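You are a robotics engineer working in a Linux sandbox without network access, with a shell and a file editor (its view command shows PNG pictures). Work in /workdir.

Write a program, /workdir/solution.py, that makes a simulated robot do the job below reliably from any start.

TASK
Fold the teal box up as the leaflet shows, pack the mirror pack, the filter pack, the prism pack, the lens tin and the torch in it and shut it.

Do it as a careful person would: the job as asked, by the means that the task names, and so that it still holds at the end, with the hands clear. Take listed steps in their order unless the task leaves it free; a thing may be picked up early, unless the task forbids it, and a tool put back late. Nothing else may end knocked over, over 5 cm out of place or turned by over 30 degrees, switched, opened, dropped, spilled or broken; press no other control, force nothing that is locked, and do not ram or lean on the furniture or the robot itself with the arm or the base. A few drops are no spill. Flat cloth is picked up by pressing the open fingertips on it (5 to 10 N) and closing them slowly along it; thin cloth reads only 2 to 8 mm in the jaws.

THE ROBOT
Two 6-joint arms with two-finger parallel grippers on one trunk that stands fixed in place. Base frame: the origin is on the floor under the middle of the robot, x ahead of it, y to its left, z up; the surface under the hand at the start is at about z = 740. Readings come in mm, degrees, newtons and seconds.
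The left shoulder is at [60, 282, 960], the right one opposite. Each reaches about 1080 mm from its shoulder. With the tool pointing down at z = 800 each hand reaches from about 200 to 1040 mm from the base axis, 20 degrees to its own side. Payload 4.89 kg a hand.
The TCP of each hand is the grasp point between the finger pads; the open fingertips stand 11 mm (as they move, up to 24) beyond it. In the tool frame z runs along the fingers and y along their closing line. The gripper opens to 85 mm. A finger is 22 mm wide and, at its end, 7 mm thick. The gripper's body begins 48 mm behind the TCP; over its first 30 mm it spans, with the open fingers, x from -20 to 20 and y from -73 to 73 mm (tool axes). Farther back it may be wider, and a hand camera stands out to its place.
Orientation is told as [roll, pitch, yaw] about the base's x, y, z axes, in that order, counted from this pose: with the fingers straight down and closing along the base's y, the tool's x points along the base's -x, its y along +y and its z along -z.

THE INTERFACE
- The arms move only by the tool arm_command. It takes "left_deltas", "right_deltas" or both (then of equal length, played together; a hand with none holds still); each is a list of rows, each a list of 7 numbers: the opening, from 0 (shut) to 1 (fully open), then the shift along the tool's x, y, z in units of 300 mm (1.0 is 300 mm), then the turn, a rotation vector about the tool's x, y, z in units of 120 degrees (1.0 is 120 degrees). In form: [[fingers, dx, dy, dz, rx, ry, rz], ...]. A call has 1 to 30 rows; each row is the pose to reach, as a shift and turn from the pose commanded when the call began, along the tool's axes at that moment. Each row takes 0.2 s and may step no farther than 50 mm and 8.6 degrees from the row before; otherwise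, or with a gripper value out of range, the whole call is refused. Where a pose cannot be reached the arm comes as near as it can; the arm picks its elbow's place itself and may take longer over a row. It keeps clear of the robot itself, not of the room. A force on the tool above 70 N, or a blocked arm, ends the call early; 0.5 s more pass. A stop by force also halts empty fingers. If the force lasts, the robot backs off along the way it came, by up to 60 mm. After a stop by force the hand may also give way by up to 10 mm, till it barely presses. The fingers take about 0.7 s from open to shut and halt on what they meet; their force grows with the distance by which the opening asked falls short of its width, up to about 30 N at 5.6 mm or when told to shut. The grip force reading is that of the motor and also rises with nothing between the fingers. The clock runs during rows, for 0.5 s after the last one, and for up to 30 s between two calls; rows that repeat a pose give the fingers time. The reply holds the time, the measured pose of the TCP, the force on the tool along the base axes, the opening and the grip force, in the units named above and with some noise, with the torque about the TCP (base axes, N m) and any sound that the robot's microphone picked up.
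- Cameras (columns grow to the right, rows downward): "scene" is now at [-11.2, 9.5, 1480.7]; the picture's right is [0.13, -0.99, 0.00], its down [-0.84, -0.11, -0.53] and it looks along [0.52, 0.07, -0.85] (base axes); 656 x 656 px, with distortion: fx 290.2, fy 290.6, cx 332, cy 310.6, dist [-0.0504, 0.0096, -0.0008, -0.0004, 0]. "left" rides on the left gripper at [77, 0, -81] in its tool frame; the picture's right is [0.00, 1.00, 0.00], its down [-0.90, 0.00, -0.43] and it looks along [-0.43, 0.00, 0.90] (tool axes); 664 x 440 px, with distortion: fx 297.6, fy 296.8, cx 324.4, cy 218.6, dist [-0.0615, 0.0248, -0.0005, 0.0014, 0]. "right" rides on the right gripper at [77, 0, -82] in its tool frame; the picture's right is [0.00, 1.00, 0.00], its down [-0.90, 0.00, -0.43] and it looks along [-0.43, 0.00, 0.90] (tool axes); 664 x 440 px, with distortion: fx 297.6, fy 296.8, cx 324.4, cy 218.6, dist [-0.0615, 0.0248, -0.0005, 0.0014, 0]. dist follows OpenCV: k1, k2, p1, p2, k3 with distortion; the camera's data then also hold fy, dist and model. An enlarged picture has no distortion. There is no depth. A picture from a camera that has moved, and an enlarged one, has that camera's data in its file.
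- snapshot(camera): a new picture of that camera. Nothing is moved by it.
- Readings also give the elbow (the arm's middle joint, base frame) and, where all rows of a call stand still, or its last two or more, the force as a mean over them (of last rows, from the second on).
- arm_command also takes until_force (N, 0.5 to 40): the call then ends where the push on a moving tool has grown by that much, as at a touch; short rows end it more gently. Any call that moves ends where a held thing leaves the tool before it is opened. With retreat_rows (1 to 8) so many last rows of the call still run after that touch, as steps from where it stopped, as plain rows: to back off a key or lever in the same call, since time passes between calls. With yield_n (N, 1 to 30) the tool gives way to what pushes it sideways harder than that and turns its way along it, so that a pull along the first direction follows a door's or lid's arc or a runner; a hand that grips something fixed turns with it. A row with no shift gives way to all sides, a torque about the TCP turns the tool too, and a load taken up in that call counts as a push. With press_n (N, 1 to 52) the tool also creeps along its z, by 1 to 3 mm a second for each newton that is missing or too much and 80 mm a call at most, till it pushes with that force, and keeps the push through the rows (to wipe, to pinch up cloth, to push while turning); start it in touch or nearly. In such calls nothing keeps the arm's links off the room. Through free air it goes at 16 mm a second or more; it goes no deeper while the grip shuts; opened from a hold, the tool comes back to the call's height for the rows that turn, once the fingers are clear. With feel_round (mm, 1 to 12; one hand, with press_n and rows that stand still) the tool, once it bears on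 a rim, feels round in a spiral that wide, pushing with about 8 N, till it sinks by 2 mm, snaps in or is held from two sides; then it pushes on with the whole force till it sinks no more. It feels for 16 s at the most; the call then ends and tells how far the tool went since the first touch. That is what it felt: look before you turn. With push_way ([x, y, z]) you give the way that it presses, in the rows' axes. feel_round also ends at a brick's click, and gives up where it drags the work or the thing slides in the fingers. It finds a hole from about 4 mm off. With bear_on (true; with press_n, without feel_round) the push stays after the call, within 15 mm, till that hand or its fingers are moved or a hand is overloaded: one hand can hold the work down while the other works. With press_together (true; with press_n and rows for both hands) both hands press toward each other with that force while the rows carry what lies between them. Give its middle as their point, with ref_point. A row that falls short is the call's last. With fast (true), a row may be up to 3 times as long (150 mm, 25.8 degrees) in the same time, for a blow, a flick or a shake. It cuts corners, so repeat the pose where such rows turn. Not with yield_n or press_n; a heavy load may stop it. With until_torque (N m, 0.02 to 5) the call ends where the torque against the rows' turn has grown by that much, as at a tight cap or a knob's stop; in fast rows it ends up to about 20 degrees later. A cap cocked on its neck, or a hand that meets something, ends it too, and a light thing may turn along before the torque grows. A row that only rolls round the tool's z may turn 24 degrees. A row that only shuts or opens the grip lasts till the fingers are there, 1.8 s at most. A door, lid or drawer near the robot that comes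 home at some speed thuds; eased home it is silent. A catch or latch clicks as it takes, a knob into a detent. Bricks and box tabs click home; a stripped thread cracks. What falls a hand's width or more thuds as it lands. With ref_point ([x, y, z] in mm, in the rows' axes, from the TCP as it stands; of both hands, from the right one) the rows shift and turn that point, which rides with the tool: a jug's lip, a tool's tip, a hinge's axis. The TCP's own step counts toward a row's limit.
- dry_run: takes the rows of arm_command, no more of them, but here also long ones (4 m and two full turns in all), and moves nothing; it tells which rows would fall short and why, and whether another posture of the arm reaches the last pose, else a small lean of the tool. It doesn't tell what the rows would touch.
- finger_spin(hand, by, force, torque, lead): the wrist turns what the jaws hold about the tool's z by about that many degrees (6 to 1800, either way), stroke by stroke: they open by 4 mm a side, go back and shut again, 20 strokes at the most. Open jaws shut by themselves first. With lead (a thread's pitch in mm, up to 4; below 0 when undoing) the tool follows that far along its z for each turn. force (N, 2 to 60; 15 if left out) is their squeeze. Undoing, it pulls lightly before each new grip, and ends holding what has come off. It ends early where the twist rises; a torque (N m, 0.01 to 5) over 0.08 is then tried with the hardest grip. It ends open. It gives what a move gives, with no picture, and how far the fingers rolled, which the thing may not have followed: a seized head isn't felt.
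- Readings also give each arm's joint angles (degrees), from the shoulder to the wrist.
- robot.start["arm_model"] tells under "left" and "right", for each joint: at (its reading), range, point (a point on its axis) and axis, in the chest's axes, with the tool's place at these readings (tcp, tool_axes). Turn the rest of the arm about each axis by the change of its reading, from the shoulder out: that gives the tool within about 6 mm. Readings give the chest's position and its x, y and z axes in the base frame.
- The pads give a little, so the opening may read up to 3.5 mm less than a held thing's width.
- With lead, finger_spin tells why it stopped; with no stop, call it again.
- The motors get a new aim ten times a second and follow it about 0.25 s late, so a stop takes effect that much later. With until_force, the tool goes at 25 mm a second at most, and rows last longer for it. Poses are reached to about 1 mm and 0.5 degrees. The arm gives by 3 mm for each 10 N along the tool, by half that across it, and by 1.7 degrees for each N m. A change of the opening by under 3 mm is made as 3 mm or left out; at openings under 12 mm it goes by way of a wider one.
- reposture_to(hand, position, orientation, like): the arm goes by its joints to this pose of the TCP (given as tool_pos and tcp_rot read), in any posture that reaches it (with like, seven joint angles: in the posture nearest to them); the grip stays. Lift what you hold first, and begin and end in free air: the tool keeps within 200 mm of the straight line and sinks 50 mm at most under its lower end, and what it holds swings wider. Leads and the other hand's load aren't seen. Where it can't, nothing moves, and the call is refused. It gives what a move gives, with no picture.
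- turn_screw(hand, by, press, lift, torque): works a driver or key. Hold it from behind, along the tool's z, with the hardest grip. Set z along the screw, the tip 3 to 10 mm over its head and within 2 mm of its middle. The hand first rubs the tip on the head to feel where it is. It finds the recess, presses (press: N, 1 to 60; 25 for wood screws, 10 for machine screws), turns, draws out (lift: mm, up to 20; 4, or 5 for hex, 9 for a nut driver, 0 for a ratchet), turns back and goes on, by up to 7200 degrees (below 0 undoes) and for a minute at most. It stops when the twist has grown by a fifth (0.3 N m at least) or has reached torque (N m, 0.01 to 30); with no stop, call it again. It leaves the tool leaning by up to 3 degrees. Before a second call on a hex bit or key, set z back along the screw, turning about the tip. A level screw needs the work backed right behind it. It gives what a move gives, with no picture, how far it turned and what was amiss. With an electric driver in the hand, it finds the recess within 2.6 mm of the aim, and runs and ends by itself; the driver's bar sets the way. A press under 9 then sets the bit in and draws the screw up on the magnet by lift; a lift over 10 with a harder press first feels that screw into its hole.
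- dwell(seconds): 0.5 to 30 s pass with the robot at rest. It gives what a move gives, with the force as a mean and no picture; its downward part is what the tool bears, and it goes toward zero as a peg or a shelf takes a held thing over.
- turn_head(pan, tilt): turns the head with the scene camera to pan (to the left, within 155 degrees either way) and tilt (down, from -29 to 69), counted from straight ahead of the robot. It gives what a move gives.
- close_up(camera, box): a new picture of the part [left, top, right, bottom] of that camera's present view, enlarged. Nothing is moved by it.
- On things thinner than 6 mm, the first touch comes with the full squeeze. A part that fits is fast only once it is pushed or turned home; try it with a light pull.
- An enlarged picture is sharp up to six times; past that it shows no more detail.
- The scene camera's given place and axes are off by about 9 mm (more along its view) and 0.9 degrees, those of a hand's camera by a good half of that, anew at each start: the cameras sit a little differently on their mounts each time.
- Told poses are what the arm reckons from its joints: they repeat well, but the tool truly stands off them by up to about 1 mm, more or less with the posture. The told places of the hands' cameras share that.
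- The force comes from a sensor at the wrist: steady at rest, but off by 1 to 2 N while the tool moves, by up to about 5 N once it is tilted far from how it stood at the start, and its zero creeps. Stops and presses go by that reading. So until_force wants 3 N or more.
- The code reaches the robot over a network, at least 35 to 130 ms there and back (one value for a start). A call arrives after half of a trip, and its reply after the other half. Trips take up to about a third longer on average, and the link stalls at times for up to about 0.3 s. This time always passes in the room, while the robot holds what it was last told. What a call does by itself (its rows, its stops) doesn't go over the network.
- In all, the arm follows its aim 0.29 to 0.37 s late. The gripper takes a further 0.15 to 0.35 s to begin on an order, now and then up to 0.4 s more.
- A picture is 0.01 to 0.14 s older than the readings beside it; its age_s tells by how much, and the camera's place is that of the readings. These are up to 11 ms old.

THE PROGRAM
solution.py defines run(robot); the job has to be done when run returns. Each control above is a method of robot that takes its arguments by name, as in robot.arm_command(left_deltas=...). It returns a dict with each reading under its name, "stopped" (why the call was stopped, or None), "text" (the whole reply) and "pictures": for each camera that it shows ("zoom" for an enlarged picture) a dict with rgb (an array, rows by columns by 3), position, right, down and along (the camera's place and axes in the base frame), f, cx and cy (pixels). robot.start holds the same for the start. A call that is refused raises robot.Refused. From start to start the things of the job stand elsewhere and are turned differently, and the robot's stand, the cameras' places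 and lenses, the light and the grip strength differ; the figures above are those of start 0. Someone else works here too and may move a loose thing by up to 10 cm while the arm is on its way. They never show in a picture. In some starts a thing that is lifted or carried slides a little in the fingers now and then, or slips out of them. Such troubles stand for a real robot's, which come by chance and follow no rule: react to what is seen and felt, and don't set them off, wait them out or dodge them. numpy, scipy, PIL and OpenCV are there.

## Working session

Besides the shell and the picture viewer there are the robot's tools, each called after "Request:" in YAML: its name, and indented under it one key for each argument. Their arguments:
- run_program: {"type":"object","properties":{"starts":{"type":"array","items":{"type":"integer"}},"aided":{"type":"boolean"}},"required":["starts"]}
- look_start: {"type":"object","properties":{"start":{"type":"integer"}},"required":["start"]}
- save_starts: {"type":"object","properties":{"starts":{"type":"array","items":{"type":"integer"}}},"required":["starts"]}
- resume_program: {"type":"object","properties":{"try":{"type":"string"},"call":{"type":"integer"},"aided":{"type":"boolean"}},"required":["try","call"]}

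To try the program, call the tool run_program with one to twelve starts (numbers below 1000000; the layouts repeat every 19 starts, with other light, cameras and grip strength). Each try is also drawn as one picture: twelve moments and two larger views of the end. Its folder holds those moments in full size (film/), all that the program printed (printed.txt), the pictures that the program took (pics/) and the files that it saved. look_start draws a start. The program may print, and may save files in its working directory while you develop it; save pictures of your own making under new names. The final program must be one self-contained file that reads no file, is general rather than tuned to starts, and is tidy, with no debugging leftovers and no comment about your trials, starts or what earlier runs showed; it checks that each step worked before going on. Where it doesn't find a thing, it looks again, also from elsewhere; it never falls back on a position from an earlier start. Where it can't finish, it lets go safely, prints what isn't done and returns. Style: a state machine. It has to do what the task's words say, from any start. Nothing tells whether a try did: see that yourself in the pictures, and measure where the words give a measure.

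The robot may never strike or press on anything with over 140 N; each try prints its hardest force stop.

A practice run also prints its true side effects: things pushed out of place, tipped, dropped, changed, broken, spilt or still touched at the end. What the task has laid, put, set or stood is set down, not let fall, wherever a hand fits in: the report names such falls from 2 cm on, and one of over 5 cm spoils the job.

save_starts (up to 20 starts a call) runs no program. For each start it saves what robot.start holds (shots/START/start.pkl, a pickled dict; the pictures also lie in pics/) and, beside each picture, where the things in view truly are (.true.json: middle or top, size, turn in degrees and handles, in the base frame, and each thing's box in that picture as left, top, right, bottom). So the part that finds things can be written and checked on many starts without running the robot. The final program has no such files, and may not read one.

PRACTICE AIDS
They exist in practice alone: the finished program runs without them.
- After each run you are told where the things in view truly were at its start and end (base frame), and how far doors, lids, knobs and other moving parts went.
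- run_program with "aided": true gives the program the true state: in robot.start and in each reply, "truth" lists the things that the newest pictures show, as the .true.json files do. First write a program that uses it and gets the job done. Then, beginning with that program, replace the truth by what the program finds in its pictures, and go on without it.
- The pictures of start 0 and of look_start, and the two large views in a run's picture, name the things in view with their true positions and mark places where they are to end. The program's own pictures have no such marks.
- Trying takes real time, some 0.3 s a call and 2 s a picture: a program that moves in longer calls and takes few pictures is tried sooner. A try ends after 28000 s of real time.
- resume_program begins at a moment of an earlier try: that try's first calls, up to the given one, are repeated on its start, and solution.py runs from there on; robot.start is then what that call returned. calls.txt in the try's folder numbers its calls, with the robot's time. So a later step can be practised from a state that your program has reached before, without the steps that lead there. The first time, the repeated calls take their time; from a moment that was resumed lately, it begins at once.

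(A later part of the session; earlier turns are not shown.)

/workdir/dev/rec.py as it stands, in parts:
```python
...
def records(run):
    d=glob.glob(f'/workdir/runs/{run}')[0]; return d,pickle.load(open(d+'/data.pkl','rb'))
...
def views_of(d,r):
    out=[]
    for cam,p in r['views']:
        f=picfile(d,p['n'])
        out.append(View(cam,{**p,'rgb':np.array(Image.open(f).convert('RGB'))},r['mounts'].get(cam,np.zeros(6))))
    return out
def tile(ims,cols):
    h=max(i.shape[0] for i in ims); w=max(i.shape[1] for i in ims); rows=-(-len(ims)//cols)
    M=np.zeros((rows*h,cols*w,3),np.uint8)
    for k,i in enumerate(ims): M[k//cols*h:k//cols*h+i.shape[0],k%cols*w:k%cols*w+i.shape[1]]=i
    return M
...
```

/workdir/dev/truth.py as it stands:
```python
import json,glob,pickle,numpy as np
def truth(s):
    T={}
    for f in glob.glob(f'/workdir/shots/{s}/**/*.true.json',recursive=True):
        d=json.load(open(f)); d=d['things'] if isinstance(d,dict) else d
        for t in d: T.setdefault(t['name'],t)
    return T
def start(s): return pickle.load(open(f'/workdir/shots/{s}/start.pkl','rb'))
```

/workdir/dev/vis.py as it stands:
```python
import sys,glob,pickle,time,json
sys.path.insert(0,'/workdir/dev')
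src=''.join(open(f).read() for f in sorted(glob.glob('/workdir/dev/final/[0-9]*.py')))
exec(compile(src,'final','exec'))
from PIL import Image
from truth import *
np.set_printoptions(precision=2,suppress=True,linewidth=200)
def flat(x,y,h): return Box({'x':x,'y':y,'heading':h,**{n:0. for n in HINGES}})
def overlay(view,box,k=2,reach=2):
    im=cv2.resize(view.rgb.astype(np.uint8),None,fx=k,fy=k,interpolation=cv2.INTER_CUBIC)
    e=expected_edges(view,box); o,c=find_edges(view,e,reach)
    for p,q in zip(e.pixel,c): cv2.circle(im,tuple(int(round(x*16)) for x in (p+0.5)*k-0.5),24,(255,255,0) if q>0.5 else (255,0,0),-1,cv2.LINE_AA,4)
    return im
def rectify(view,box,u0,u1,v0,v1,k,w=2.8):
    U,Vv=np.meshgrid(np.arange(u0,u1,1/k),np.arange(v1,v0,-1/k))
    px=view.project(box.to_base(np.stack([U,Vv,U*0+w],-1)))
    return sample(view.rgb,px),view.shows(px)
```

```bash
cd /workdir && sed -n 960,1270p solution.py
```

```text
        return off < 9 and abs(askew) < 20 and name not in self.unsettled

    # ------------------------------------------------------------------------ moving the box

    def is_at(self, place):
        return np.linalg.norm(self.box.origin[:2] - place) < 10 and abs(self.box["heading"]) < 4

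    def finger_room(self, box, crease):
        """How much of the table, where the fingers come down beside a flat panel, is taken."""
        spots = [crease.point + crease.out * (crease.length + d) + np.cross(Z, crease.out) * t
                 for d in range(8, 42, 6) for t in range(-60, 61, 10)]
        return obstructed(self.table_views, box.to_base(spots)).mean()

    def second_side_place(self):
        """The folding place, or one farther left where the right hand would have no room there."""
        def crowding(place):
            return round(self.finger_room(self.box.changed(dict(zip(PLACE, (*place, 0)))), side_crease("right")), 2)

        places = [vec(*FOLDING_PLACE) + vec(-4, 16) * k for k in range(4)]
        return min(places, key=crowding) if "right" in self.flat_sides() else places[0]

    def sliding_way(self, place, pinch):
        """The box's places on a way to a place that sweeps over least of what else is on the table."""
        start, goal = vec(*(self.box[key] for key in PLACE)), vec(*place, 0)
        shape = self.box.to_box(self.box.outline_points()) * (1.04, 1.08, 0)

        def way(x, y, turned):
            via = vec(*(start + goal)[:2] / 2 + (x, y), start[2] * (1 - turned))
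            stations = np.vstack([np.linspace(start, via, 6)[1:], np.linspace(via, goal, 6)[1:]])
            return [self.box.changed(dict(zip(PLACE, station))) for station in stations]

        def cost(via):
            boxes = way(*via)
            nearest = min(np.linalg.norm(from_shoulder("left", box.to_base(pinch.tip))) for box in boxes)
            swept = obstructed(self.table_views, np.array([box.to_base(shape) for box in boxes])).sum()
            return swept + max(0, 320 - nearest) * 10 + np.hypot(*via[:2]) / 20 + 6 * abs(via[2] - 0.5)

        return way(*min(itertools.product((-50, 0, 50), (0, 40, 80), (0.1, 0.5, 0.9)), key=cost))

    def slide_box(self, place):
        """Take the box by a raised side and slide it to a place."""
        side = "left" if self.box["left side"] > 70 else "right"
        lean = 30 * cos_sin(self.box[f"{side} side"])[0]
        pinch = Pose(vec(40, SIGN[side] * (HALF_WIDTH + 0.5), 18), upright(0), 0.0)
        beside = shifted(pinch, SIGN[side] * lean * Y)._replace(opening=32.0)
        self.travel("left", shifted(beside, 60 * Z))
        self.confirm("left")
        self.go("left", shifted(beside, 40 * Z))
        if self.arms.touch("left", self.placed(beside), 4.0):
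            raise Trouble("the fingers don't get astride the side")
        self.go("left", pinch, rest=1)
        if not 1.5 < self.arms.opening("left") < 6:
            raise Trouble("the side is not in the fingers")
        boxes = self.sliding_way(place, pinch)
        self.box = boxes[-1]
        way = [placed(box, shifted(pinch, 2 * Z)) for box in boxes] + [self.placed(pinch)]
        self.arms.move({"left": way}, step=20, swing=5)
        self.arms.grip("left", 32.0)

    # ------------------------------------------------------------------------ folding

    def hold_down(self, holder, hold, force, hover):
        """Pin the floor with one hand and bring the other to hover over its work."""
        worker = OTHER[holder]
        goals = {holder: shifted(hold, 60 * Z), worker: hover}
        for hand in HANDS:
            self.travel(hand, goals[hand], None if hand == "left" else 130)
        if not self.arms.touch(holder, self.placed(shifted(hold, -6 * Z)), 4.0):
            raise Trouble("the floor of the box is not felt")
        if abs(self.arms.pose[holder].tip[2] - TABLE - hold.tip[2]) > 4:
            raise Trouble("the finger has met something else than the floor")
        self.arms.bear_down(holder, force)
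        self.confirm(worker)

    def pry_up(self, hand, crease, angle, push):
        """Get both fingertips under a panel's edge; returns the crease as felt and how far in they are.

        One finger lifts the edge by friction while the other waits on the table, then they change over.
        """
        edge = crease.length
        self.go(hand, crease.pose((edge + 7, 12)))
        if not self.arms.touch(hand, self.placed(crease.pose((edge + 7, -5)))):
            raise Trouble("the table is not felt")
        level = self.arms.pose[hand].tip[2] - self.placed(crease.pose((edge + 7, 0))).tip[2]
        if level > 2.2:
            raise Trouble("the fingers have come down on something")
        crease = crease._replace(point=crease.point + level * Z)
        near, far = edge - push * GIVE, edge + 4
        if edge * cos_sin(angle)[1] > 5:
            self.go(hand, crease.pose((near, 0.5)), step=3)
            return crease, near
        self.go(hand, crease.pose((edge + 5, -0.4), (edge + 12, 0.8)), step=4, rest=1)
        unloaded = self.arms.force(hand)
        self.go(hand, crease.pose((near, -0.4), (far, 0.8)), step=2, rest=1)
        felt = (self.arms.force(hand) - unloaded) @ self.box.axes @ crease.out
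        slack = np.clip((push - felt) * GIVE, -1.5, 2.5)
        near, far = near - slack, far - slack
        self.go(hand, crease.pose((near, -0.4), (far, 0.8)), step=1, rest=1)
        self.go(hand, crease.pose((near, 6), (far, 0.5)), step=1, rest=1)
        for places in (((near, 6), (far, 6)), ((far, 0.5), (near, 0.5))):
            self.go(hand, *(crease.pose(place, (near, 0.5)) for place in places), step=1, swing=1.5, rest=1)
        return crease, near

    def flat_sides(self):
        return [side for side in HANDS if self.box[f"{side} side"] < 72]

    def side_plan(self, lifter, side, u):
        crease = side_crease(side, u)
        return lifter, side, crease, holding_pose(u / 2, -30 * SIGN[side], -90 * SIGN[side], 20)

    def raise_first_side(self):
        """Raise the side that has room beside it and that the arms reach where the blank lies."""
        plans = [self.side_plan("left" if (self.box.axes @ Y)[1] * SIGN[side] > 0 else "right", side, u)
                 for side in HANDS for u in (0, 28, -28)]

        def cost(plan):
            lifter, _, crease, _ = plan
            reach = np.linalg.norm(from_shoulder(lifter, self.box.to_base(crease.pose((55, 0)).tip)))
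            return 20 * self.finger_room(self.box, crease) + abs(crease.point[0]) / 200 + abs(reach - 560) / 1000

        for hand in HANDS:
            self.park(hand)
        for lifter, side, crease, hold in sorted(plans, key=cost):
            poses = {lifter: [crease.pose((55, 130)), crease.pose((62, -5)), crease.over(152, 40)],
                     OTHER[lifter]: [shifted(hold, 60 * Z), hold, hold]}
            ways = {hand: route(hand, self.arms.pose[hand], self.placed(way[0]), TABLE + 130)[1:]
                    + [self.placed(pose) for pose in way[1:]] for hand, way in poses.items()}
            if self.arms.can_reach(ways):
                return self.raise_side(lifter, side, crease, hold)
        raise Trouble("no side of the blank is in reach")

    def raise_second_side(self):
        side = min(self.flat_sides(), key=lambda side: self.box[f"{side} side"])
        self.raise_side(*self.side_plan(side, side, 0))

    def raise_side(self, hand, side, crease, hold):
        """Lift a side and bend it far past the upright, so that it springs back to stand."""
        self.expected = {f"{side} side": 86, f"{side} front ear": -12, f"{side} back ear": -12}
        self.hold_down(OTHER[hand], hold, 30, crease.pose((55, 130)))
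        crease, radius = self.pry_up(hand, crease, self.box[f"{side} side"], 11)
        self.go(hand, *(crease.under(angle, radius, 5.5) for angle in range(10, 51, 5)), crease.pose((12, 30)), step=4)
        self.go(hand, *(crease.over(angle, 40.3) for angle in (*range(90, 147, 8), 152)), step=6, rest=1)
        self.arms.wait(SETTING_TIME)
        self.go(hand, *(crease.over(angle, 40.3) for angle in range(152, 89, -10)),
                crease.pose((15, 38)), crease.pose((30, 42)), crease.pose((30, 90)), step=12)

    def open_ears(self):
        return [(side, end) for side, end in EARS if self.box[f"{side} {end} ear"] < 68]

    def fold_ears(self):
        """Sweep the open ears of one side inward, which pushes the side out; then set it upright again."""
        hand = self.open_ears()[0][0]
        ends = [end for side, end in self.open_ears() if side == hand]
        self.expected = {f"{hand} side": 87, **{f"{hand} {end} ear": 83 for end in ends}}
        hover = Pose(vec(0, SIGN[hand] * 130, 170), upright(-90 * SIGN[hand]), OPEN)
        self.hold_down(OTHER[hand], holding_pose(0, -30 * SIGN[hand], -90 * SIGN[hand], 20), 25, hover)
        for end in ends:
            way, last = (-1, 137) if end == "front" else (1, 145)
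            self.travel(hand, ear_pose(hand, way, -40, last), 75)
            self.go(hand, *(ear_pose(hand, way, a, last) for a in (*range(-24, last, 12), last)), step=10, rest=1)
            self.arms.wait(SETTING_TIME)
            self.go(hand, *(ear_pose(hand, way, a, last) for a in (*range(last, 62, -15), 62)), step=15)
        beside = side_crease(hand).pose((16, 38))
        self.travel(hand, beside, 90)
        self.arms.touch(hand, self.placed(side_crease(hand).over(100, 40)), 5.0)
        self.arms.wait(3)
        self.go(hand, beside, shifted(beside, 70 * Z), step=15)

    def raise_front_wall(self):
        """Lift the front wall and bend its top over the ears."""
        self.expected = {"front wall": 52, "wall top": 31, "inner wall": 16}
        self.hold_down("left", holding_pose(35, 30, 70, 25), 30, FRONT_CREASE.pose((110, 130)))
        crease, radius = self.pry_up("right", FRONT_CREASE, self.box["front wall"], 8)
        angles = (6, 10, 14, 18, 22, 28, 34, 40, 50, 60, 70, 80, 90)
        radii = np.interp(angles, (6, 22), (radius, crease.length - 2))
        self.go("right", *(crease.under(a, radius, 6 + a / 12) for a, radius in zip(angles, radii)), step=6)
        self.go("right", *(crease.over(angle, 44, 47.8) for angle in (110, 135, 160, 180)), step=6, rest=1)
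        self.arms.wait(SETTING_TIME)
        self.go("right", *(crease.over(angle, 44, 47.8) for angle in (160, 135, 110)),
                crease.pose((10, 90)), crease.pose((55, 85)), crease.pose((65, 120)), step=12)

    def front_stands(self):
        return self.box["front wall"] > 80 and self.box["wall top"] + self.box["inner wall"] > 160

    def front_is_locked(self):
        """The wall stays up, and both tabs were heard to click home or have been pressed three times."""
        if self.arms.clicks >= 2:
            return self.box["front wall"] > 80
        return self.front_stands() and self.tab_presses >= 3

    def roll_front_wall(self):
        """Roll the inner wall down between the fingers, then press its tabs into their slots."""
        self.expected = {"front wall": 89, "wall top": 89, "inner wall": 90}
        self.hold_down("left", holding_pose(35, 30, 70, 25), 35, Pose(vec(-130, -30, 170), upright(90), OPEN))
        if not self.front_stands():
            self.arms.clicks = self.tab_presses = 0
            edge = self.box.to_box(self.box.outline_points()[EDGE_PANEL == list(PANELS).index("inner wall")])
            u, _, w = edge[edge[:, 2].argmax()]
            self.go("right", astride_pose(u - 25, 130, 60), astride_pose(u - 25, min(w - 14, 80), 60))
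            self.go("right", astride_pose(*ROLL[0]), step=12)
        self.go("right", astride_pose(*ROLL[1]), step=12, rest=1)
        for stage in ROLL[2:]:
            self.go("right", astride_pose(*stage), step=4, rest=1)
            if self.arms.force("right")[2] > 32:
                raise Trouble("a finger has landed on the front wall")
        self.squeeze_front_wall()
        self.press_tabs()

    def squeeze_front_wall(self):
        """The tabs drag on the floor at the end, so the hand helps the fingers by pulling till the wall is shut."""
        before = OPEN
        for pull in (0, 2, 4, 6, 8, 10):
            self.go("right", astride_pose(-85.5 - pull, 9, 5), step=2, rest=4)
            if self.arms.opening("right") < 9.7 or before < 11:
                break
            before = self.arms.opening("right")
        shut = self.arms.opening("right") < 12.5
        self.go("right", astride_pose(-85.5, 9, 5), step=2)
        self.arms.grip("right", 34.0)
        self.arms.rise("right", TABLE + 85)
        if not shut:
            raise Trouble("the inner wall doesn't go home")
        self.box = self.box.changed({f"{side} {part}": 89 for side in HANDS for part in ("side", "front ear")})

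    def press_tabs(self):
        for u, v in ((-87, -10), (-85.5, -48), (-84, -10)):
            top = Pose(vec(u, v, 62), upright(90), 0.0)
            self.go("right", shifted(top, 18 * Z), rest=2)
            self.go("right", top)
            self.go("right", shifted(top, -24 * Z), step=2, rest=3)
            self.arms.rise("right", TABLE + 80)
        self.tab_presses += 1

    def hold_for_lid(self, hover):
        self.hold_down("right", holding_pose(-28, -30, -105, 25), 35, hover)

    def hold_under_lid(self):
        height = self.headroom() - TABLE + 10
        self.hold_for_lid(Pose(vec(140, 60, max(height, 200)), upright(-90), OPEN))

    def lift_lid(self):
        """Bend the lid up off the table, so that its wings can be pinched."""
        self.expected = {"back wall": 0, "lid": 23, "flap": 1}
        self.hold_for_lid(LID_CREASE.pose((LID_CREASE.length - 30, 170)))
        crease, radius = self.pry_up("left", LID_CREASE, self.box["lid"], 7)
        angles = (3, 6, 9, 12, 16, 20, 25, 30, 35, 40, 46, 52, 58, 62)
        self.go("left", *(crease.under(a, radius, 6 + max(0, a - 25) / 2) for a in angles), step=15, rest=1)
        self.arms.wait(SETTING_TIME)
        self.go("left", *(crease.under(angle, crease.length, 22) for angle in (55, 45, 35, 25)),
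                crease.pose((crease.length + 12, 75)), crease.pose((crease.length + 12, 150)), step=25)

    def pinch(self, pose):
        """Close the left hand on a panel of the lid."""
        self.travel("left", backed(pose, 55))
        self.go("left", backed(pose, 35))
        if self.arms.touch("left", self.placed(pose), 6.0):
            raise Trouble("a finger has met the panel's edge")
        if not 1.5 < self.arms.grip("left", 0.0) < 6:
            raise Trouble("the panel is not in the fingers")

    def unpinch(self):
        self.arms.grip("left", 30.0)
        self.arms.move({"left": [backed(self.arms.pose["left"], 75)]})

    def raise_back_wall(self):
        """Swing the back wall upright by the lid's left wing."""
        wall, lid = self.box["back wall"], self.box["lid"]
        self.expected = {"back wall": 41, "lid": lid + 3, "left wing": 14}
        self.hold_under_lid()
        self.pinch(wing_pinch("left", wall, lid, 15, 44.0, 45))
        self.go("left", *(wing_pinch("left", angle, lid, 15, 0.0, 45) for angle in np.linspace(wall, 90, 14)), rest=1)
        self.arms.wait(SETTING_TIME)
        self.go("left", *(wing_pinch("left", angle, lid + 4, 15, 0.0, 45) for angle in range(80, 39, -10)))
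        self.unpinch()

    def flat_wings(self):
        return [side for side in HANDS if self.box[f"{side} wing"] < 58]

    def fold_wing(self):
        side = self.flat_wings()[0]
        wall, lid, start = self.box["back wall"], self.box["lid"], self.box[f"{side} wing"]
        slant = 45 if side == "left" else 50
        self.expected = {"back wall": wall, "lid": lid, f"{side} wing": 70}
        self.hold_under_lid()
        self.pinch(wing_pinch(side, wall, lid, start, 50.0, slant))
        self.go("left", *(wing_pinch(side, wall, lid, a, 0.0, slant) for a in np.linspace(start, 128, 9)), rest=1)
        self.arms.wait(3)
        self.go("left", *(wing_pinch(side, wall, lid, a, 0.0, slant) for a in (110, 90, 70)))
        self.unpinch()

    def fold_flap(self):
        """Roll the flap inward; the lid is let down meanwhile, to keep the wrist in its range, and is kept taut."""
        wall, lid, start = self.box["back wall"], self.box["lid"], self.box["flap"]
        self.expected = {"back wall": 34, "lid": 24, "flap": 73}

        def rolled(angle, lowered):
            pose = flap_pinch(wall + (25 - wall) * lowered, lid + (12.5 - lid) * lowered, angle, 0.0)
            return shifted(pose, lowered * vec(1.4, 0, 1))

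        self.hold_under_lid()
        self.pinch(flap_pinch(wall, lid, start, 50.0))
        self.go("left", *(rolled(start + (125 - start) * part, part) for part in np.linspace(0, 1, 8)), rest=1)
        self.arms.wait(SETTING_TIME)
        self.go("left", rolled(110, 0.88), rolled(90, 0.7), rolled(74, 0.3))
        self.unpinch()

    # ------------------------------------------------------------------------ packing

    def unpacked(self):
        return [name for name in GOODS if name not in self.packed]
```

```bash
cd /workdir && sed -n 1270,1560p solution.py
```

```text
    def search_good(self, name):
        """Look for a good from one lookout after another; a sighting that proved wrong shifts their order."""
        for x, y in np.roll(LOOKOUTS, -self.wrong_sightings[name], 0):
            view = self.view_from("right", vec(x, y, TABLE + 280), 0)
            sighting = find_good(view, GOODS[name], vec(x + 20, y, TRAY), 280)
            if sighting:
                return sighting._replace(middle=resting_point(view, sighting))
        raise Trouble(f"the {name} is not in sight")

    def look_closely(self, name, near, hover):
        """Find a good under a hovering pose; where glare hides it, look from beside that pose and come back."""
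        for shift in ((0, 0, 0), (0, -70, 30), (-45, 55, 30), (-70, -10, 30)):
            self.arms.travel("right", shifted(hover, shift), hover.tip[2] + shift[2])
            sighting = find_good(self.view("right"), GOODS[name], near, 25)
            if sighting:
                if any(shift):
                    self.arms.travel("right", hover, hover.tip[2])
                return sighting
        self.wrong_sightings[name] += 1
        raise Trouble(f"the {name} is not where it was")

    def grasp(self, sighting, by_its_ends):
        good = sighting.good
        heading = self.box["heading"] if sighting.heading is None else sighting.heading
        span = good.length if by_its_ends else good.width
        axes = upright(10 + wrap(heading + 90 * by_its_ends - 10, 180))
        return fingers_at(sighting.middle + (good.height - 12) * Z, axes, span)._replace(opening=span + 16)

    def room(self, grasp):
        """How far the open fingers, which widen upward, stay clear of the box's walls."""
        corners = np.array([(x * HALF_FINGER, y * (grasp.opening / 2 + 14), 0) for x in (-1, 0, 1) for y in (-1, 0, 1)])
        beyond = np.abs(self.box.to_box(grasp.tip + corners @ grasp.axes.T)[:, :2]).max(1) - HALF_WIDTH
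        return (beyond * np.sign(beyond[4])).min() - CARD / 2

    def needs_ends(self, name, sighting):
        """Whether to take a good by its ends: where a wall is in the way of its sides, or they were just missed."""
        sides, ends = (self.room(self.grasp(sighting, by_its_ends)) for by_its_ends in (False, True))
        return ends > sides if min(sides, ends) < 0 else self.misses[name] % 2 == 1

    def take(self, name, sighting):
        """Pick a good up after a last look from right over it; returns how it lay and if it is held by its ends."""
        for _ in range(4):
            aimed, by_its_ends = sighting, self.needs_ends(name, sighting)
            grasp = self.grasp(aimed, by_its_ends)
            sighting = self.look_closely(name, aimed.middle, shifted(grasp, 55 * Z))
            turned = 0 if aimed.heading is None else wrap(sighting.heading - aimed.heading, 180)
            if np.linalg.norm(sighting.middle - aimed.middle) < 2.5 and abs(turned) < 3 and sighting.good == aimed.good:
                break
        grasp = shifted(grasp, sighting.middle - aimed.middle)
        self.efforts[name] += 1
        if self.room(grasp) < -12:
            raise Trouble(f"the walls leave no room to take the {name}")
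        self.misses[name] += 1
        self.arms.touch("right", grasp)
        if self.arms.pose["right"].tip[2] > grasp.tip[2] + 4:
            raise Trouble(f"the fingers don't get round the {name}")
        if self.arms.grip("right", 0.0) < LEAST_WIDTH:
            raise Trouble(f"the {name} is not in the fingers")
        self.misses[name] = 0
        self.unsettled.add(name)
        return sighting, by_its_ends

    def check_hold(self):
        if self.arms.opening("right") < LEAST_WIDTH:
            raise Trouble("a good has slipped out of the fingers")

    def carry(self, *poses):
        self.arms.move({"right": list(poses)}, step=25, swing=6, rest=1)
        self.check_hold()

    def set_down(self, name, pose):
        """Lower a good till it stands, and open the fingers."""
        self.arms.touch("right", shifted(pose, -7 * Z))
        self.check_hold()
        self.arms.grip("right", self.arms.opening("right") + 7)
        self.unsettled.discard(name)

    def pack_good(self):
        """Carry the next good low over the table, lift it over the middle of the wall and set it down on its spot.

        One that has to be taken by its ends is first laid on the free table.
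        """
        name = self.unpacked()[0]
        self.park("left")
        sighting = self.astray.get(name) or self.search_good(name)
        if self.is_stowed(name, sighting):
            self.packed.add(name)
            return
        (foot, _, good), by_its_ends = self.take(name, sighting)
        grasp = self.arms.pose["right"]
        hold = grasp.tip[2] - foot[2]
        low, high = hold + 35, hold + 60
        from_outside = self.box.to_box(foot)[1] < -HALF_WIDTH

        def over(v, height):
            return self.placed(Pose(vec(CROSSING, v, height), upright(90 * by_its_ends), 0.0))

        self.carry(at_height(grasp, TABLE + (low if from_outside else high)))
        if by_its_ends:
            self.carry(over(BESIDE_BOX, low if from_outside else high))
            self.set_down(name, over(BESIDE_BOX, hold))
            return
        if from_outside:
            self.carry(over(BESIDE_BOX, low))
        spot = self.aim_at_spot(good, hold)
        self.carry(*([over(BESIDE_BOX, high), over(-45, high)] if from_outside else []), at_height(spot, TABLE + high))
        self.set_down(name, spot)

    def aim_at_spot(self, good, hold):
        """The pose that puts a good on its spot, by how the box stands and how the good sits in the fingers."""
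        self.confirm("right")
        pose = self.arms.pose["right"]
        foot = pose.tip - hold * Z
        held = find_good(self.view("right"), good, foot, 15) or Sighting(foot, None, good)
        askew = 0 if held.heading is None else np.clip(wrap(held.heading - wrist_yaw("right", pose), 180), -12, 12)
        slid = np.clip((held.middle - foot) @ pose.axes[:, 0], -12, 12)
        spot = self.placed(Pose(vec(*good.spot, CARD + hold), upright(-askew), 0.0))
        return shifted(spot, -slid * spot.axes[:, 0])

    # ------------------------------------------------------------------------ shutting

    def lid_angle(self):
        return self.box["back wall"] + self.box["lid"]

    def flap_is_in(self):
        return self.lid_angle() > (165 if self.flap_went_down else 169)

    def is_shut(self):
        return self.lid_angle() > 175 and self.box["flap"] > 45

    def guide_wings_in(self):
        """Bring the lid over with a hand on each corner, pressing the wings in so that they enter the box."""
        def corner(side, wall, lid, wing):
            slant = np.interp(wall + lid, (48, 66, 86, 104, 118, 128, 136), (68, 60, 45, 30, 15, 5, 0))
            return wing_corner(side, wall, lid, wing, slant, np.interp(wall + lid, (48, 104), (100, 120)))

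        wall, lid = min(self.box["back wall"] - 2, 60), min(self.box["lid"] - 8, 44)
        self.expected = {"back wall": 89, "lid": 70, "left wing": 88, "right wing": 88}
        beside = shifted(corner("left", wall, lid, 40), 65 * Y)
        self.travel("left", shifted(beside, vec(-25, 10, 40)))
        self.go("left", beside, corner("left", wall, lid, 58), step=20)
        stages = [stage for stage in ((40, 26), (50, 36), (60, 44)) if sum(stage) >= wall + lid]
        self.go("left", *(corner("left", *stage, 58) for stage in stages), step=15, rest=1)
        self.travel("right", shifted(corner("right", 58, 42, 40), -45 * Y), 200)
        self.go("right", corner("right", 60, 44, 58), step=20, rest=1)
        try:
            for stage in ((62, 45), (70, 48), (76, 52), (80, 56), (83, 60), (85, 65), (86, 70)):
                self.go_both([corner(side, *stage, 94) for side in HANDS], step=7, rest=1)
                if max(np.linalg.norm(self.arms.force(hand)) for hand in HANDS) > 20:
                    raise Trouble("a wing has caught on a side")
            for stage in ((86, 73, 70), (86, 78, 60)):
                self.go_both([corner(side, *stage) for side in HANDS], step=6, rest=1)
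        finally:
            self.arms.move({hand: [backed(self.arms.pose[hand], 50)] for hand in HANDS}, step=20)

    def tuck_flap(self):
        """Hold the lid down, set the left hand behind the box, bend the flap in and lower it behind the front wall."""
        lid = self.lid_angle() - 90
        level = np.clip(lid - 3, 68, 75)
        self.expected = {"back wall": 89, "lid": 81, "flap": 94}
        self.flap_went_down = False
        self.travel("left", back_stop_pose(120, 110))
        self.go("left", back_stop_pose(115, 36))
        way = [flap_corner(89, lid - 4, 55), flap_corner(90, level, 60)]
        self.travel("right", backed(way[0], 45), 180)
        self.go("right", *way, step=10, rest=1)
        self.go("left", back_stop_pose(HALF_LENGTH + 0.4, 36), step=5, rest=1)
        unloaded = self.arms.force("right")
        for stage in ((level, 80), (level, 95), (level, 108), (level / 2 + 39, 106), (78, 106), (80.5, 106)):
            way.append(flap_corner(90, *stage))
            self.go("right", way[-1], step=6, rest=1)
            if np.linalg.norm(self.arms.force("right") - unloaded) > 11:
                self.go("right", *reversed(way), step=6)
                raise Trouble("the flap has caught on the front wall")
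        self.flap_went_down = True
        self.go("right", flap_corner(90, 80.5, 88), step=6, rest=1)
        self.arms.move({"right": [backed(self.arms.pose["right"], 45)]}, step=20)
        self.go("left", back_stop_pose(112, 40), step=5)

    def press_lid(self):
        self.expected = {"back wall": 88, "lid": 92, "flap": 88}
        press = Pose(vec(-65, 0, 54), upright(90, 20, -100), 0.0)
        self.park("left")
        self.travel("right", shifted(press, 45 * Z), 110)
        self.arms.touch("right", self.placed(press), 14.0)
        self.arms.wait(2)
        self.arms.rise("right", TABLE + 110)


# ---------------------------------------------------------------------------- the state machine

class State(Enum):
    FIND_BLANK = "finding the blank"
    FIRST_SIDE = "raising the first side"
    SECOND_SIDE = "raising the second side"
    EARS = "folding the ears in"
    FRONT_WALL = "raising the front wall"
    ROLL = "rolling the front wall in and locking its tabs"
    LID = "lifting the lid"
    BACK_WALL = "raising the back wall"
    WINGS = "folding the wings"
    FLAP = "folding the flap"
    PACK = "packing the goods"
    WINGS_IN = "guiding the wings into the box"
    FLAP_IN = "tucking the flap in"
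    SHUT = "pressing the lid shut"


ORDER = list(State)


def folding_place(job):
    return FOLDING_PLACE


def packing_place(job):
    return PACKING_PLACE


# What a state does, how often it may do so, where the box has to stand for it and how to tell that it is done.
Rule = namedtuple("Rule", "action attempts place is_done")
RULES = {
    State.FIND_BLANK: Rule(Job.find_blank, 4, None, lambda job: bool(job.table_views)),
    State.FIRST_SIDE: Rule(Job.raise_first_side, 6, None, lambda job: len(job.flat_sides()) < 2),
    State.SECOND_SIDE: Rule(Job.raise_second_side, 8, Job.second_side_place, lambda job: not job.flat_sides()),
    State.EARS: Rule(Job.fold_ears, 8, folding_place, lambda job: not job.open_ears()),
    State.FRONT_WALL: Rule(Job.raise_front_wall, 6, folding_place, lambda job: job.box["front wall"] > 30),
    State.ROLL: Rule(Job.roll_front_wall, 5, folding_place, Job.front_is_locked),
    State.LID: Rule(Job.lift_lid, 8, packing_place, lambda job: job.lid_angle() > 14),
    State.BACK_WALL: Rule(Job.raise_back_wall, 5, packing_place, lambda job: job.box["back wall"] > 26),
    State.WINGS: Rule(Job.fold_wing, 7, packing_place, lambda job: not job.flat_wings()),
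    State.FLAP: Rule(Job.fold_flap, 5, packing_place, lambda job: job.box["flap"] > 58),
    State.PACK: Rule(Job.pack_good, 30, packing_place, lambda job: not job.unpacked()),
    State.WINGS_IN: Rule(Job.guide_wings_in, 4, packing_place, lambda job: job.lid_angle() > 138),
    State.FLAP_IN: Rule(Job.tuck_flap, 5, None, Job.flap_is_in),
    State.SHUT: Rule(Job.press_lid, 3, None, Job.is_shut),
}


def attempt(job, action, *arguments):
    """Run an action; where it goes wrong, say why and free the hands."""
    try:
        action(job, *arguments)
        return True
    except (Trouble, job.robot.Refused) as trouble:
        print(f"{action.__name__}: {trouble}")
    try:
        job.let_go()
    except (Trouble, job.robot.Refused) as trouble:
        print(f"let_go: {trouble}")
    return False


def step(job, state):
    """Do a state's action once, or first bring the box to its place; then look at what came of it."""
    rule = RULES[state]
    if rule.place and not job.is_at(rule.place(job)):
        attempt(job, Job.slide_box, rule.place(job))
    else:
        attempt(job, rule.action)
    return state is State.FIND_BLANK or any(attempt(job, Job.inspect) for _ in range(2))


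def next_state(job, state):
    """The first state from this one on that is not done; a lid that has come open again leads back."""
    first = min(ORDER.index(state), ORDER.index(State.WINGS_IN))
    return next((state for state in ORDER[first:] if not RULES[state].is_done(job)), None)


def run(robot):
    job, attempts = Job(robot), Counter()
    state = next_state(job, ORDER[0])
    while state and attempts[state] < RULES[state].attempts and step(job, state):
        attempts[state] += 1
        state = next_state(job, state)
    for hand in HANDS if job.box else ():
        attempt(job, Job.park, hand)
    if state:
        print("Not done: " + "; ".join(left.value for left in ORDER[ORDER.index(state):]) + ".")
    else:
        print("The box is packed and shut.")
```

```bash
cd /workdir && ls runs | tail -30 && cat runs/072_start236/printed.txt && cat dev/build.py dev/hook.py dev/sum.sh dev/ed.py
```

```text
065_start223
066_start148
067_start148
068_start148
069_start148
070_start148
071_start224
071_start225
071_start226
071_start227
071_start228
071_start229
071_start230
071_start231
071_start232
071_start233
071_start234
071_start235
072_start236
072_start237
072_start238
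072_start239
072_start240
072_start241
072_start242
072_start243
072_start244
072_start245
072_start246
072_start247
find_blank: the views of the blank don't agree
pack_good: a good has slipped out of the fingers
The box is packed and shut.
"""build.py final | dev [override] | resume RUN CALL STATE [override]"""
import sys,glob,pickle,numpy as np,py_compile
src=''.join(open(f).read() for f in sorted(glob.glob('/workdir/dev/final/[0-9]*.py')))
if sys.argv[1]!='final':
    R=None
    if sys.argv[1]=='resume':
        D=pickle.load(open(glob.glob(f'/workdir/runs/{sys.argv[2]}')[0]+'/data.pkl','rb')); d=[d for d in D if d['call']==int(sys.argv[3])][0]
        R=dict(only='only' in sys.argv,call=d['call'],state=sys.argv[4],box={k:float(v) for k,v in {**d['after'],**{k:v for k,v in d['truth'].items() if abs(v-d['after'][k])>3}}.items()},mounts={h:[float(x) for x in m] for h,m in d['mounts'].items()},packed=list(d['packed']))
    src+=open('/workdir/dev/hook.py').read().replace('__OVERRIDE__',str('override' in sys.argv)).replace('__RESUME__',repr(R)).replace('__SCEN__',__import__('os').environ.get('SCEN','{}'))
open('/workdir/solution.py','w').write(src); py_compile.compile('/workdir/solution.py',doraise=True); print(len(src.splitlines()),'lines')

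# ================= DEV HOOK (not part of the final program) =================
import builtins, pickle, time, traceback
_LOG=open('log.txt','w')
def print(*a): _LOG.write(' '.join(str(x) for x in a)+'\n'); _LOG.flush()
OVERRIDE=__OVERRIDE__; VERBOSE=True; RESUME=__RESUME__
_KEYS=('t:','left_','right_','chest','head pan','left joints allow','right joints allow')
_REN={'left lid wing':'left wing','right lid wing':'right wing','lid flap':'flap'}
_AB=lambda n:''.join(w[0] for w in n.split()) if ' ' in n else n
_fm=lambda v:','.join(f'{x:.1f}' for x in v)
class _Spy:
    def __init__(s,r): s._r=r; s.start=r.start; s.Refused=r.Refused; s.n=RESUME['call'] if RESUME else 0; s.T={}; s.things={}; s.job=None; s.t=0; s.take(r.start)
    def take(s,r):
        s.t=r.get('t',s.t); s.fresh={}
        for t in r.get('truth') or []:
            n=t['name']; s.things[n]=t
            if n=='teal box': s.T.update(x=t['centre'][0],y=t['centre'][1],heading=wrap(t['yaw']+90))
            elif 'now' in t: k=_REN.get(n[9:],n[9:]); s.T[k]=s.fresh[k]=t['now']
    def __getattr__(s,name):
        def call(**kw):
            r=getattr(s._r,name)(**kw); s.n+=1; s.take(r)
            for p in r.get('pictures',{}).values(): p['n']=s.n
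            x=' / '.join(l for l in r['text'].split('\n') if l.strip() and not l.startswith(_KEYS))
            if name in('arm_command','dwell') and s.job and s.job.box:
                b=s.job.box; o=f'    #{s.n} {s.t:.0f}s'
                for h in HANDS:
                    F=vec(*r[h+'_wrist_force'])
                    if h+'_deltas' in kw or np.linalg.norm(F)>3:
                        R=Rotation.from_euler('xyz',r[h+'_tcp_rot'],degrees=True).as_matrix()@DOWN
                        o+=f" {h[0].upper() if h+'_deltas' in kw else h[0]} {_fm(b.to_box(r[h+'_tool_pos']+TIP*R[:,2]))} F {_fm(F@b.axes)} g{r[h+'_opening']:.0f}/{r[h+'_finger_force']:.0f} |"
                o+=' '+' '.join(f'{_AB(k)}={s.fresh[k]:.0f}' for k in s.job.expected if k in s.fresh)
                o+=f" @{s.T.get('x',0):.0f},{s.T.get('y',0):.0f}"
                print(o+(' !! '+x[:130] if x else ''))
            elif name=='dry_run': print(f'    #{s.n} dry_run',x[:300])
            return r
        return call
_DATA=[]
def _pack(views): return [(v.camera,{k:x for k,x in v.picture.items() if k!='rgb'}) for v in views]
def _truth(job): return Box({**job.box,**job.robot.T})
def _diff(job,keys):
    T=job.robot.T
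    return ' '.join(f"{_AB(k)}={job.box[k]:.1f}"+(f"({job.box[k]-T[k]:+.1f})" if k in T else '') for k in keys)
_seen=[]
_view=Job.view
def view(job,camera):
    v=_view(job,camera); _seen.append(v); return v
Job.view=view
def _record(job,kind,before,expected):
    _DATA.append(dict(kind=kind,before=dict(before or {}),expected=expected,after=dict(job.box or {}),truth=dict(job.robot.T),things=dict(job.robot.things),views=_pack(_seen),mounts=dict(job.mounts),call=job.robot.n,
        packed=set(job.packed),poses={h:tuple(p) for h,p in job.arms.pose.items()}))
    pickle.dump(_DATA,open('data.pkl','wb'))
def _wrap(name):
    f=getattr(Job,name)
    def g(job,*a):
        before,expected=job.box,dict(job.expected); _seen.clear(); t0=time.process_time()
        try: return f(job,*a)
        except Trouble as e:
            if not (OVERRIDE and job.robot.T and name in('inspect','confirm')): raise
            print('  OVERRIDDEN',e); job.box=_truth(job) if name=='inspect' else job.box; job.expected={} if name=='inspect' else job.expected
        finally:
            _record(job,name,before,expected)
            if job.box:
                T=job.robot.T; off=[k for k in job.box if k in T and abs(job.box[k]-T[k])>(2 if k in PLACE else 6 if k in('front wall','wall top','inner wall') or 'ear' in k else 4)]
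                keys=PLACE+[k for k in HINGES if k in expected and name=='inspect' or k in off and name=='inspect']
                print(f'  {name.upper()} #{job.robot.n} {job.robot.t:.0f}s cpu{time.process_time()-t0:.1f}',_diff(job,keys),'agree',_fm([100*agreement([v],job.box).mean() for v in _seen if v.camera!='scene']),
                      'OFF '+','.join(map(_AB,off)) if off and name=='inspect' else '',sorted(k[:4] for k in job.packed) if job.packed and name=='inspect' else '',list(job.astray) or '')
                if name=='find_blank': print('  mounts',{h:_fm(m) for h,m in job.mounts.items()})
                if OVERRIDE and name=='inspect': job.box=job.box.changed({k:T[k] for k in off})
    g.__name__=name; setattr(Job,name,g)
for _n in ('inspect','confirm','find_blank'): _wrap(_n)
RULES[State.FIND_BLANK]=RULES[State.FIND_BLANK]._replace(action=Job.find_blank)
_find_good=find_good; _JOB=[]
def find_good(view,good,near,reach):
    r=_find_good(view,good,near,reach); n=[k for k in GOODS if GOODS[k].spot==good.spot][0]; t=_JOB[0].robot.things.get(n) if _JOB else None
    if reach!=75 or r and np.abs(r.middle-near).max()<80: print(('    # ' if reach==75 else '')+f"  GOOD {n} pic{view.picture.get('n')} reach {reach}:",r and (_fm(r.middle),r.heading and round(float(r.heading),1),'' if r.good==GOODS[n] else 'SIDE'),'truth',t and (t['centre'],t['yaw']))
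    return r
_attempt=attempt
def attempt(job,action,*a):
    if action.__name__!='inspect': print(f'== {action.__name__} {a or ""} #{job.robot.n} {job.robot.t:.0f}s')
    return _attempt(job,action,*a)
_init=Job.__init__
def init(job,robot):
    _init(job,robot); robot.job=job; _JOB.append(job)
    if RESUME:
        job.box=Box(RESUME['box']); job.mounts={h:np.array(m) for h,m in RESUME['mounts'].items()}; job.packed=set(RESUME['packed']); job.efforts.update(job.packed)
        job.table_views=[job.view('left')]
        for st in [s for s in State if s.name!=RESUME['state']] if RESUME['only'] else list(State)[:[s.name for s in State].index(RESUME['state'])]: RULES[st]=RULES[st]._replace(is_done=lambda job:True)
Job.__init__=init
_run=run
def run(robot):
    try: _run(_Spy(robot))
    except Exception: print(traceback.format_exc())
    L=open('log.txt').read().splitlines()
    builtins.print(' '.join(l.split()[1] for l in L if l.startswith('== '))[:0],L[-1][:200])

SCEN=__SCEN__
_aim=Job.aim_at_spot
def aim_at_spot(job,good,hold):
    spot=_aim(job,good,hold); n=[k for k in GOODS if GOODS[k].spot==good.spot][0]
    if not SCEN.get(n): return spot
    v,w,*rest=SCEN[n].pop(0); u=rest[1] if len(rest)>1 else CROSSING
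    job.carry(at_height(job.arms.pose['right'],TABLE+hold+60))
    p=job.placed(Pose(vec(u,v,hold+60),upright(rest[0] if rest else 0),0.0)); job.carry(p)
    if w<60: job.carry(at_height(p,TABLE+hold+w))
    job.arms.grip('right',job.arms.opening('right')+12); job.arms.rise('right',TABLE+130); job.arms.wait(1); job.view('right')
    t=job.robot.things[n]; print('DROPPED:',n,v,w,'->',_fm(job.box.to_box(t['centre'])),{k:x for k,x in t.items() if k not in('name','centre','box')},'pic',job.robot.n)
    raise Trouble('released')
Job.aim_at_spot=aim_at_spot
_find_good2=find_good
def find_good(view,good,near,reach):
    r=_find_good2(view,good,near,reach); n=[k for k in GOODS if GOODS[k].spot==good.spot][0]
    if _JOB and SCEN:
        _GD.append(dict(n=view.picture.get('n'),camera=view.camera,pic={k:x for k,x in view.picture.items() if k!='rgb'},mounts=dict(_JOB[0].mounts),name=n,near=near,reach=reach,truth=_JOB[0].robot.things.get(n),box=dict(_JOB[0].box)))
        pickle.dump(_GD,open('goods.pkl','wb'))
    return r
_GD=[]
#!/bin/bash
# sum.sh RUNNO : troubles and sequence of each start
for d in /workdir/runs/$1_start*; do echo "--- $(basename $d)"; f=$d/log.txt
grep "^== " $f | awk '{print $2}' | uniq -c | awk '{printf "%s%s ", $2, ($1>1?"x"$1:"")}'; echo
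grep -nE "^[a-zA-Z_]+: |OFF|Trace|Error|left the tool|thud|SIDE" $f | grep -vE "OFF (lfe|rfe|lbe|rbe|,)+ " | sed -e 's/cpu[0-9.]* //' | cut -c1-${2:-170} | head -${3:-12}; tail -1 $f | cut -c1-100; done
def sub(f,a,b,n=1):
    s=open(f).read(); assert s.count(a)>=1,(f,a[:60]); open(f,'w').write(s.replace(a,b,n))
def cut(f,a,b,new):
    s=open(f).read(); i=s.index(a); j=s.index(b,i); open(f,'w').write(s[:i]+new+s[j:])
HD,MO,V,G,A,P,J=(f'/workdir/dev/final/{n}.py' for n in '00_head 10_model 20_vision 30_goods 40_arms 50_poses 60_job'.split()); H='/workdir/dev/hook.py'
```

```bash
cd /workdir && python3 dev/build.py dev
```

```text
1667 lines
```

Request:
run_program:
  starts: [236]
  aided: true

```text
start 236: the program ran to its end; ended at 142 s after 82 calls; force stops 0; side effects: none; picture: runs/073_start236/film.png
truly, at the start (base frame, mm): teal box middle [535.0, 177.0, 741.0], turned -83.0 degrees; mirror pack middle [479.0, -131.0, 753.0], turned -92.0 degrees; teal box inside top [537.0, 177.0, 743.0], turned -83.0 degrees; filter pack middle [476.0, -221.0, 752.0], turned -92.0 degrees; prism pack middle [394.0, -128.0, 755.0], turned -92.0 degrees; lens tin middle [391.0, -218.0, 753.0], turned -92.0 degrees; torch middle [308.0, -169.0, 753.0], turned -92.0 degrees; blue cloth middle [611.0, -409.0, 766.0], its own corners [[733.0, -405.0, 745.0], [625.0, -445.0, 745.0], [490.0, -435.0, 764.0], [623.0, -415.0, 792.0]], 20% lying open; teal box right side middle [548.0, 67.0, 741.0], turned to 0.0 degrees (shut 90.0, open 0.0); teal box back wall middle [650.0, 191.0, 741.0], turned to -0.0 degrees (shut 90.0, open 0.0); teal box front wall middle [420.0, 163.0, 741.0], turned to -0.0 degrees (shut 90.0, open 0.0); teal box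 right back ear middle [663.0, 81.0, 741.0], turned to 0.0 degrees (shut 90.0, open 0.0); teal box left side middle [522.0, 287.0, 741.0], turned to 0.0 degrees (shut 90.0, open 0.0); teal box right front ear middle [432.0, 53.0, 741.0], turned to -0.0 degrees (shut 90.0, open 0.0); teal box wall top middle [393.0, 160.0, 741.0], turned to -0.0 degrees (shut 90.0, open 0.0); grey tray middle [635.0, -435.0, 752.0], turned 180.0 degrees
truly, at the end (base frame, mm): teal box middle [535.0, 177.0, 741.0], turned -83.0 degrees; mirror pack middle [479.0, -131.0, 753.0], turned -92.0 degrees; teal box inside top [537.0, 177.0, 743.0], turned -83.0 degrees; filter pack middle [476.0, -221.0, 752.0], turned -92.0 degrees; prism pack middle [394.0, -128.0, 755.0], turned -92.0 degrees; lens tin middle [391.0, -218.0, 753.0], turned -92.0 degrees; torch middle [308.0, -169.0, 753.0], turned -92.0 degrees; cream goods tray middle [393.0, -173.0, 746.0], turned -92.0 degrees; teal box right front ear middle [432.0, 53.0, 741.0], turned to -0.0 degrees (shut 90.0, open 0.0); orange t-shirt middle [645.0, 655.0, 746.0], its own corners (two of the hem, then the upper outer ends) [[811.0, 779.0, 742.0], [479.0, 779.0, 742.0], [576.0, 676.0, 745.0], [714.0, 671.0, 745.0]], the middle of its top edge [645.0, 755.0, 746.0], 49% lying open; teal box right side middle [548.0, 67.0, 741.0], turned to 0.0 degrees (shut 90.0, open 0.0); blue cloth middle [611.0, -409.0, 766.0], its own corners [[733.0, -405.0, 745.0], [625.0, -445.0, 745.0], [490.0, -435.0, 764.0], [623.0, -415.0, 792.0]], 20% lying open; teal box left side middle [522.0, 287.0, 741.0], turned to 0.0 degrees (shut 90.0, open 0.0); teal box left front ear middle [405.0, 273.0, 741.0], turned to -0.0 degrees (shut 90.0,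 open 0.0); teal box wall top middle [393.0, 160.0, 741.0], turned to -0.0 degrees (shut 90.0, open 0.0); teal box front wall middle [420.0, 163.0, 741.0], turned to -0.0 degrees (shut 90.0, open 0.0)
truly, parts that move: teal box right side turns from 90 (shut) to 0 (open) degrees: 0 at the start, 0 to 0 on the way, 0 at the end; teal box back wall turns from 90 (shut) to 0 (open) degrees: -0 at the start, -0 to -0 on the way, -0 at the end; teal box front wall turns from 90 (shut) to 0 (open) degrees: -0 at the start, -0 to -0 on the way, -0 at the end; teal box right back ear turns from 90 (shut) to 0 (open) degrees: 0 at the start, 0 to 0 on the way, 0 at the end; teal box left side turns from 90 (shut) to 0 (open) degrees: 0 at the start, 0 to 0 on the way, 0 at the end; teal box right front ear turns from 90 (shut) to 0 (open) degrees: -0 at the start, -0 to -0 on the way, -0 at the end; teal box wall top turns from 90 (shut) to 0 (open) degrees: -0 at the start, -0 to -0 on the way, -0 at the end; teal box inner wall turns from 90 (shut) to 0 (open) degrees: 0 at the start, 0 to 0 on the way, 0 at the end
 Not done: finding the blank; raising the first side; raising the second side; folding the ears in; raising the front wall; rolling the front wall in and locking its tabs; lifting the lid; raising the
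```

```bash
cd /workdir && cat runs/073_start236/log.txt | grep -v "^    #" | cut -c1-260; cat dev/rec.py; ls runs/073_start236/pics | head -70
```

```text
== find_blank  #0 0s
  FIND_BLANK #18 31s cpu1.2 x=710.6(+175.6) y=214.1(+37.1) heading=-168.0(-175.0) agree 2.8,0.8,3.2,5.0,3.9,5.0   
  mounts {'left': '-1.4,-2.9,-5.4,-0.5,-0.2,0.2', 'right': '2.0,-0.5,4.1,0.0,0.1,-0.1'}
find_blank: the views of the blank don't agree
== find_blank  #20 35s
  FIND_BLANK #38 66s cpu0.9 x=715.3(+180.3) y=193.8(+16.8) heading=-175.5(-182.5) agree 10.3,8.0,8.8,11.7,9.8,2.3   
  mounts {'left': '-1.3,-3.0,-5.2,-0.5,-0.2,0.3', 'right': '2.1,-0.6,4.2,-0.0,0.1,0.0'}
find_blank: the views of the blank don't agree
== find_blank  #40 69s
  FIND_BLANK #58 100s cpu0.8 x=715.3(+180.3) y=196.9(+19.9) heading=-174.4(-181.4) agree 7.2,7.3,6.3,8.6,6.6,4.2   
  mounts {'left': '-1.6,-3.0,-5.4,-0.5,-0.3,0.3', 'right': '2.3,-0.5,4.1,0.0,0.0,0.1'}
find_blank: the views of the blank don't agree
== find_blank  #60 104s
  FIND_BLANK #78 135s cpu0.9 x=720.0(+185.0) y=195.3(+18.3) heading=-175.1(-182.1) agree 8.3,7.8,6.2,9.6,8.5,2.9   
  mounts {'left': '-1.8,-3.4,-5.4,-0.5,-0.3,0.3', 'right': '2.2,-0.3,4.0,0.0,0.0,0.1'}
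find_blank: the views of the blank don't agree
== park ('left',) #80 138s
== park ('right',) #81 140s
Not done: finding the blank; raising the first side; raising the second side; folding the ears in; raising the front wall; rolling the front wall in and locking its tabs; lifting the lid; raising the back wall; folding the wings; folding the flap; packing the 
exec(open('/workdir/dev/vis.py').read())
def records(run):
    d=glob.glob(f'/workdir/runs/{run}')[0]; return d,pickle.load(open(d+'/data.pkl','rb'))
def picfile(d,n):
    calls=[int(l.split()[0]) for l in open(d+'/calls.txt') if 'snapshot' in l]
    files=sorted((f for f in glob.glob(d+'/pics/*.png') if not f.split('/')[-1].startswith('000')),key=lambda f:int(f.split('/')[-1].split('_')[0]))
    return files[calls.index(n)-len(calls)]
def views_of(d,r):
    out=[]
    for cam,p in r['views']:
        f=picfile(d,p['n'])
        out.append(View(cam,{**p,'rgb':np.array(Image.open(f).convert('RGB'))},r['mounts'].get(cam,np.zeros(6))))
    return out
def tile(ims,cols):
    h=max(i.shape[0] for i in ims); w=max(i.shape[1] for i in ims); rows=-(-len(ims)//cols)
    M=np.zeros((rows*h,cols*w,3),np.uint8)
    for k,i in enumerate(ims): M[k//cols*h:k//cols*h+i.shape[0],k%cols*w:k%cols*w+i.shape[1]]=i
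    return M
if __name__=='__main__' and len(sys.argv)>2 and sys.argv[0].endswith('rec.py'):
    d,D=records(sys.argv[1]); ims=[]
    for r in D:
        if str(r['call']) in sys.argv[2:]:
            ims+=[overlay(v,Box(r['after']),k=1.3) for v in views_of(d,r) if v.camera!='scene']
    Image.fromarray(tile(ims,2)).save('/tmp/m.png')
000_left.json
000_left.png
000_right.json
000_right.png
000_scene.json
000_scene.png
001_scene.json
001_scene.png
006_left.json
006_left.png
008_left.json
008_left.png
012_left.json
012_left.png
017_right.json
017_right.png
020_right.json
020_right.png
022_right.json
022_right.png
026_scene.json
026_scene.png
031_left.json
031_left.png
033_left.json
033_left.png
037_left.json
037_left.png
042_right.json
042_right.png
045_right.json
045_right.png
047_right.json
047_right.png
051_scene.json
051_scene.png
056_left.json
056_left.png
058_left.json
058_left.png
062_left.json
062_left.png
067_right.json
067_right.png
070_right.json
070_right.png
072_right.json
072_right.png
076_scene.json
076_scene.png
081_left.json
081_left.png
083_left.json
083_left.png
087_left.json
087_left.png
092_right.json
092_right.png
094_right.json
094_right.png
096_right.json
096_right.png
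```

```bash
cd /workdir && cat dev/vis.py | head -60; python3 - <<'E'
exec(open('/workdir/dev/rec.py').read())
d,D=records('073_start236')
r=D[0]
vs=views_of(d,r)
ims=[]
for v in vs[:3]:
    ims.append(v.rgb.astype(np.uint8))
    m=np.zeros(v.rgb.shape,np.uint8); m[v.teal]=(0,255,255); m[v.wood]=(160,100,40); m[v.dark]=(60,60,60)
    ims.append(m)
Image.fromarray(tile(ims,2)).save('/tmp/m.png')
E
```

```text
import sys,glob,pickle,time,json
sys.path.insert(0,'/workdir/dev')
src=''.join(open(f).read() for f in sorted(glob.glob('/workdir/dev/final/[0-9]*.py')))
exec(compile(src,'final','exec'))
from PIL import Image
from truth import *
np.set_printoptions(precision=2,suppress=True,linewidth=200)
def flat(x,y,h): return Box({'x':x,'y':y,'heading':h,**{n:0. for n in HINGES}})
def overlay(view,box,k=2,reach=2):
    im=cv2.resize(view.rgb.astype(np.uint8),None,fx=k,fy=k,interpolation=cv2.INTER_CUBIC)
    e=expected_edges(view,box); o,c=find_edges(view,e,reach)
    for p,q in zip(e.pixel,c): cv2.circle(im,tuple(int(round(x*16)) for x in (p+0.5)*k-0.5),24,(255,255,0) if q>0.5 else (255,0,0),-1,cv2.LINE_AA,4)
    return im
def rectify(view,box,u0,u1,v0,v1,k,w=2.8):
    U,Vv=np.meshgrid(np.arange(u0,u1,1/k),np.arange(v1,v0,-1/k))
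    px=view.project(box.to_base(np.stack([U,Vv,U*0+w],-1)))
    return sample(view.rgb,px),view.shows(px)
```

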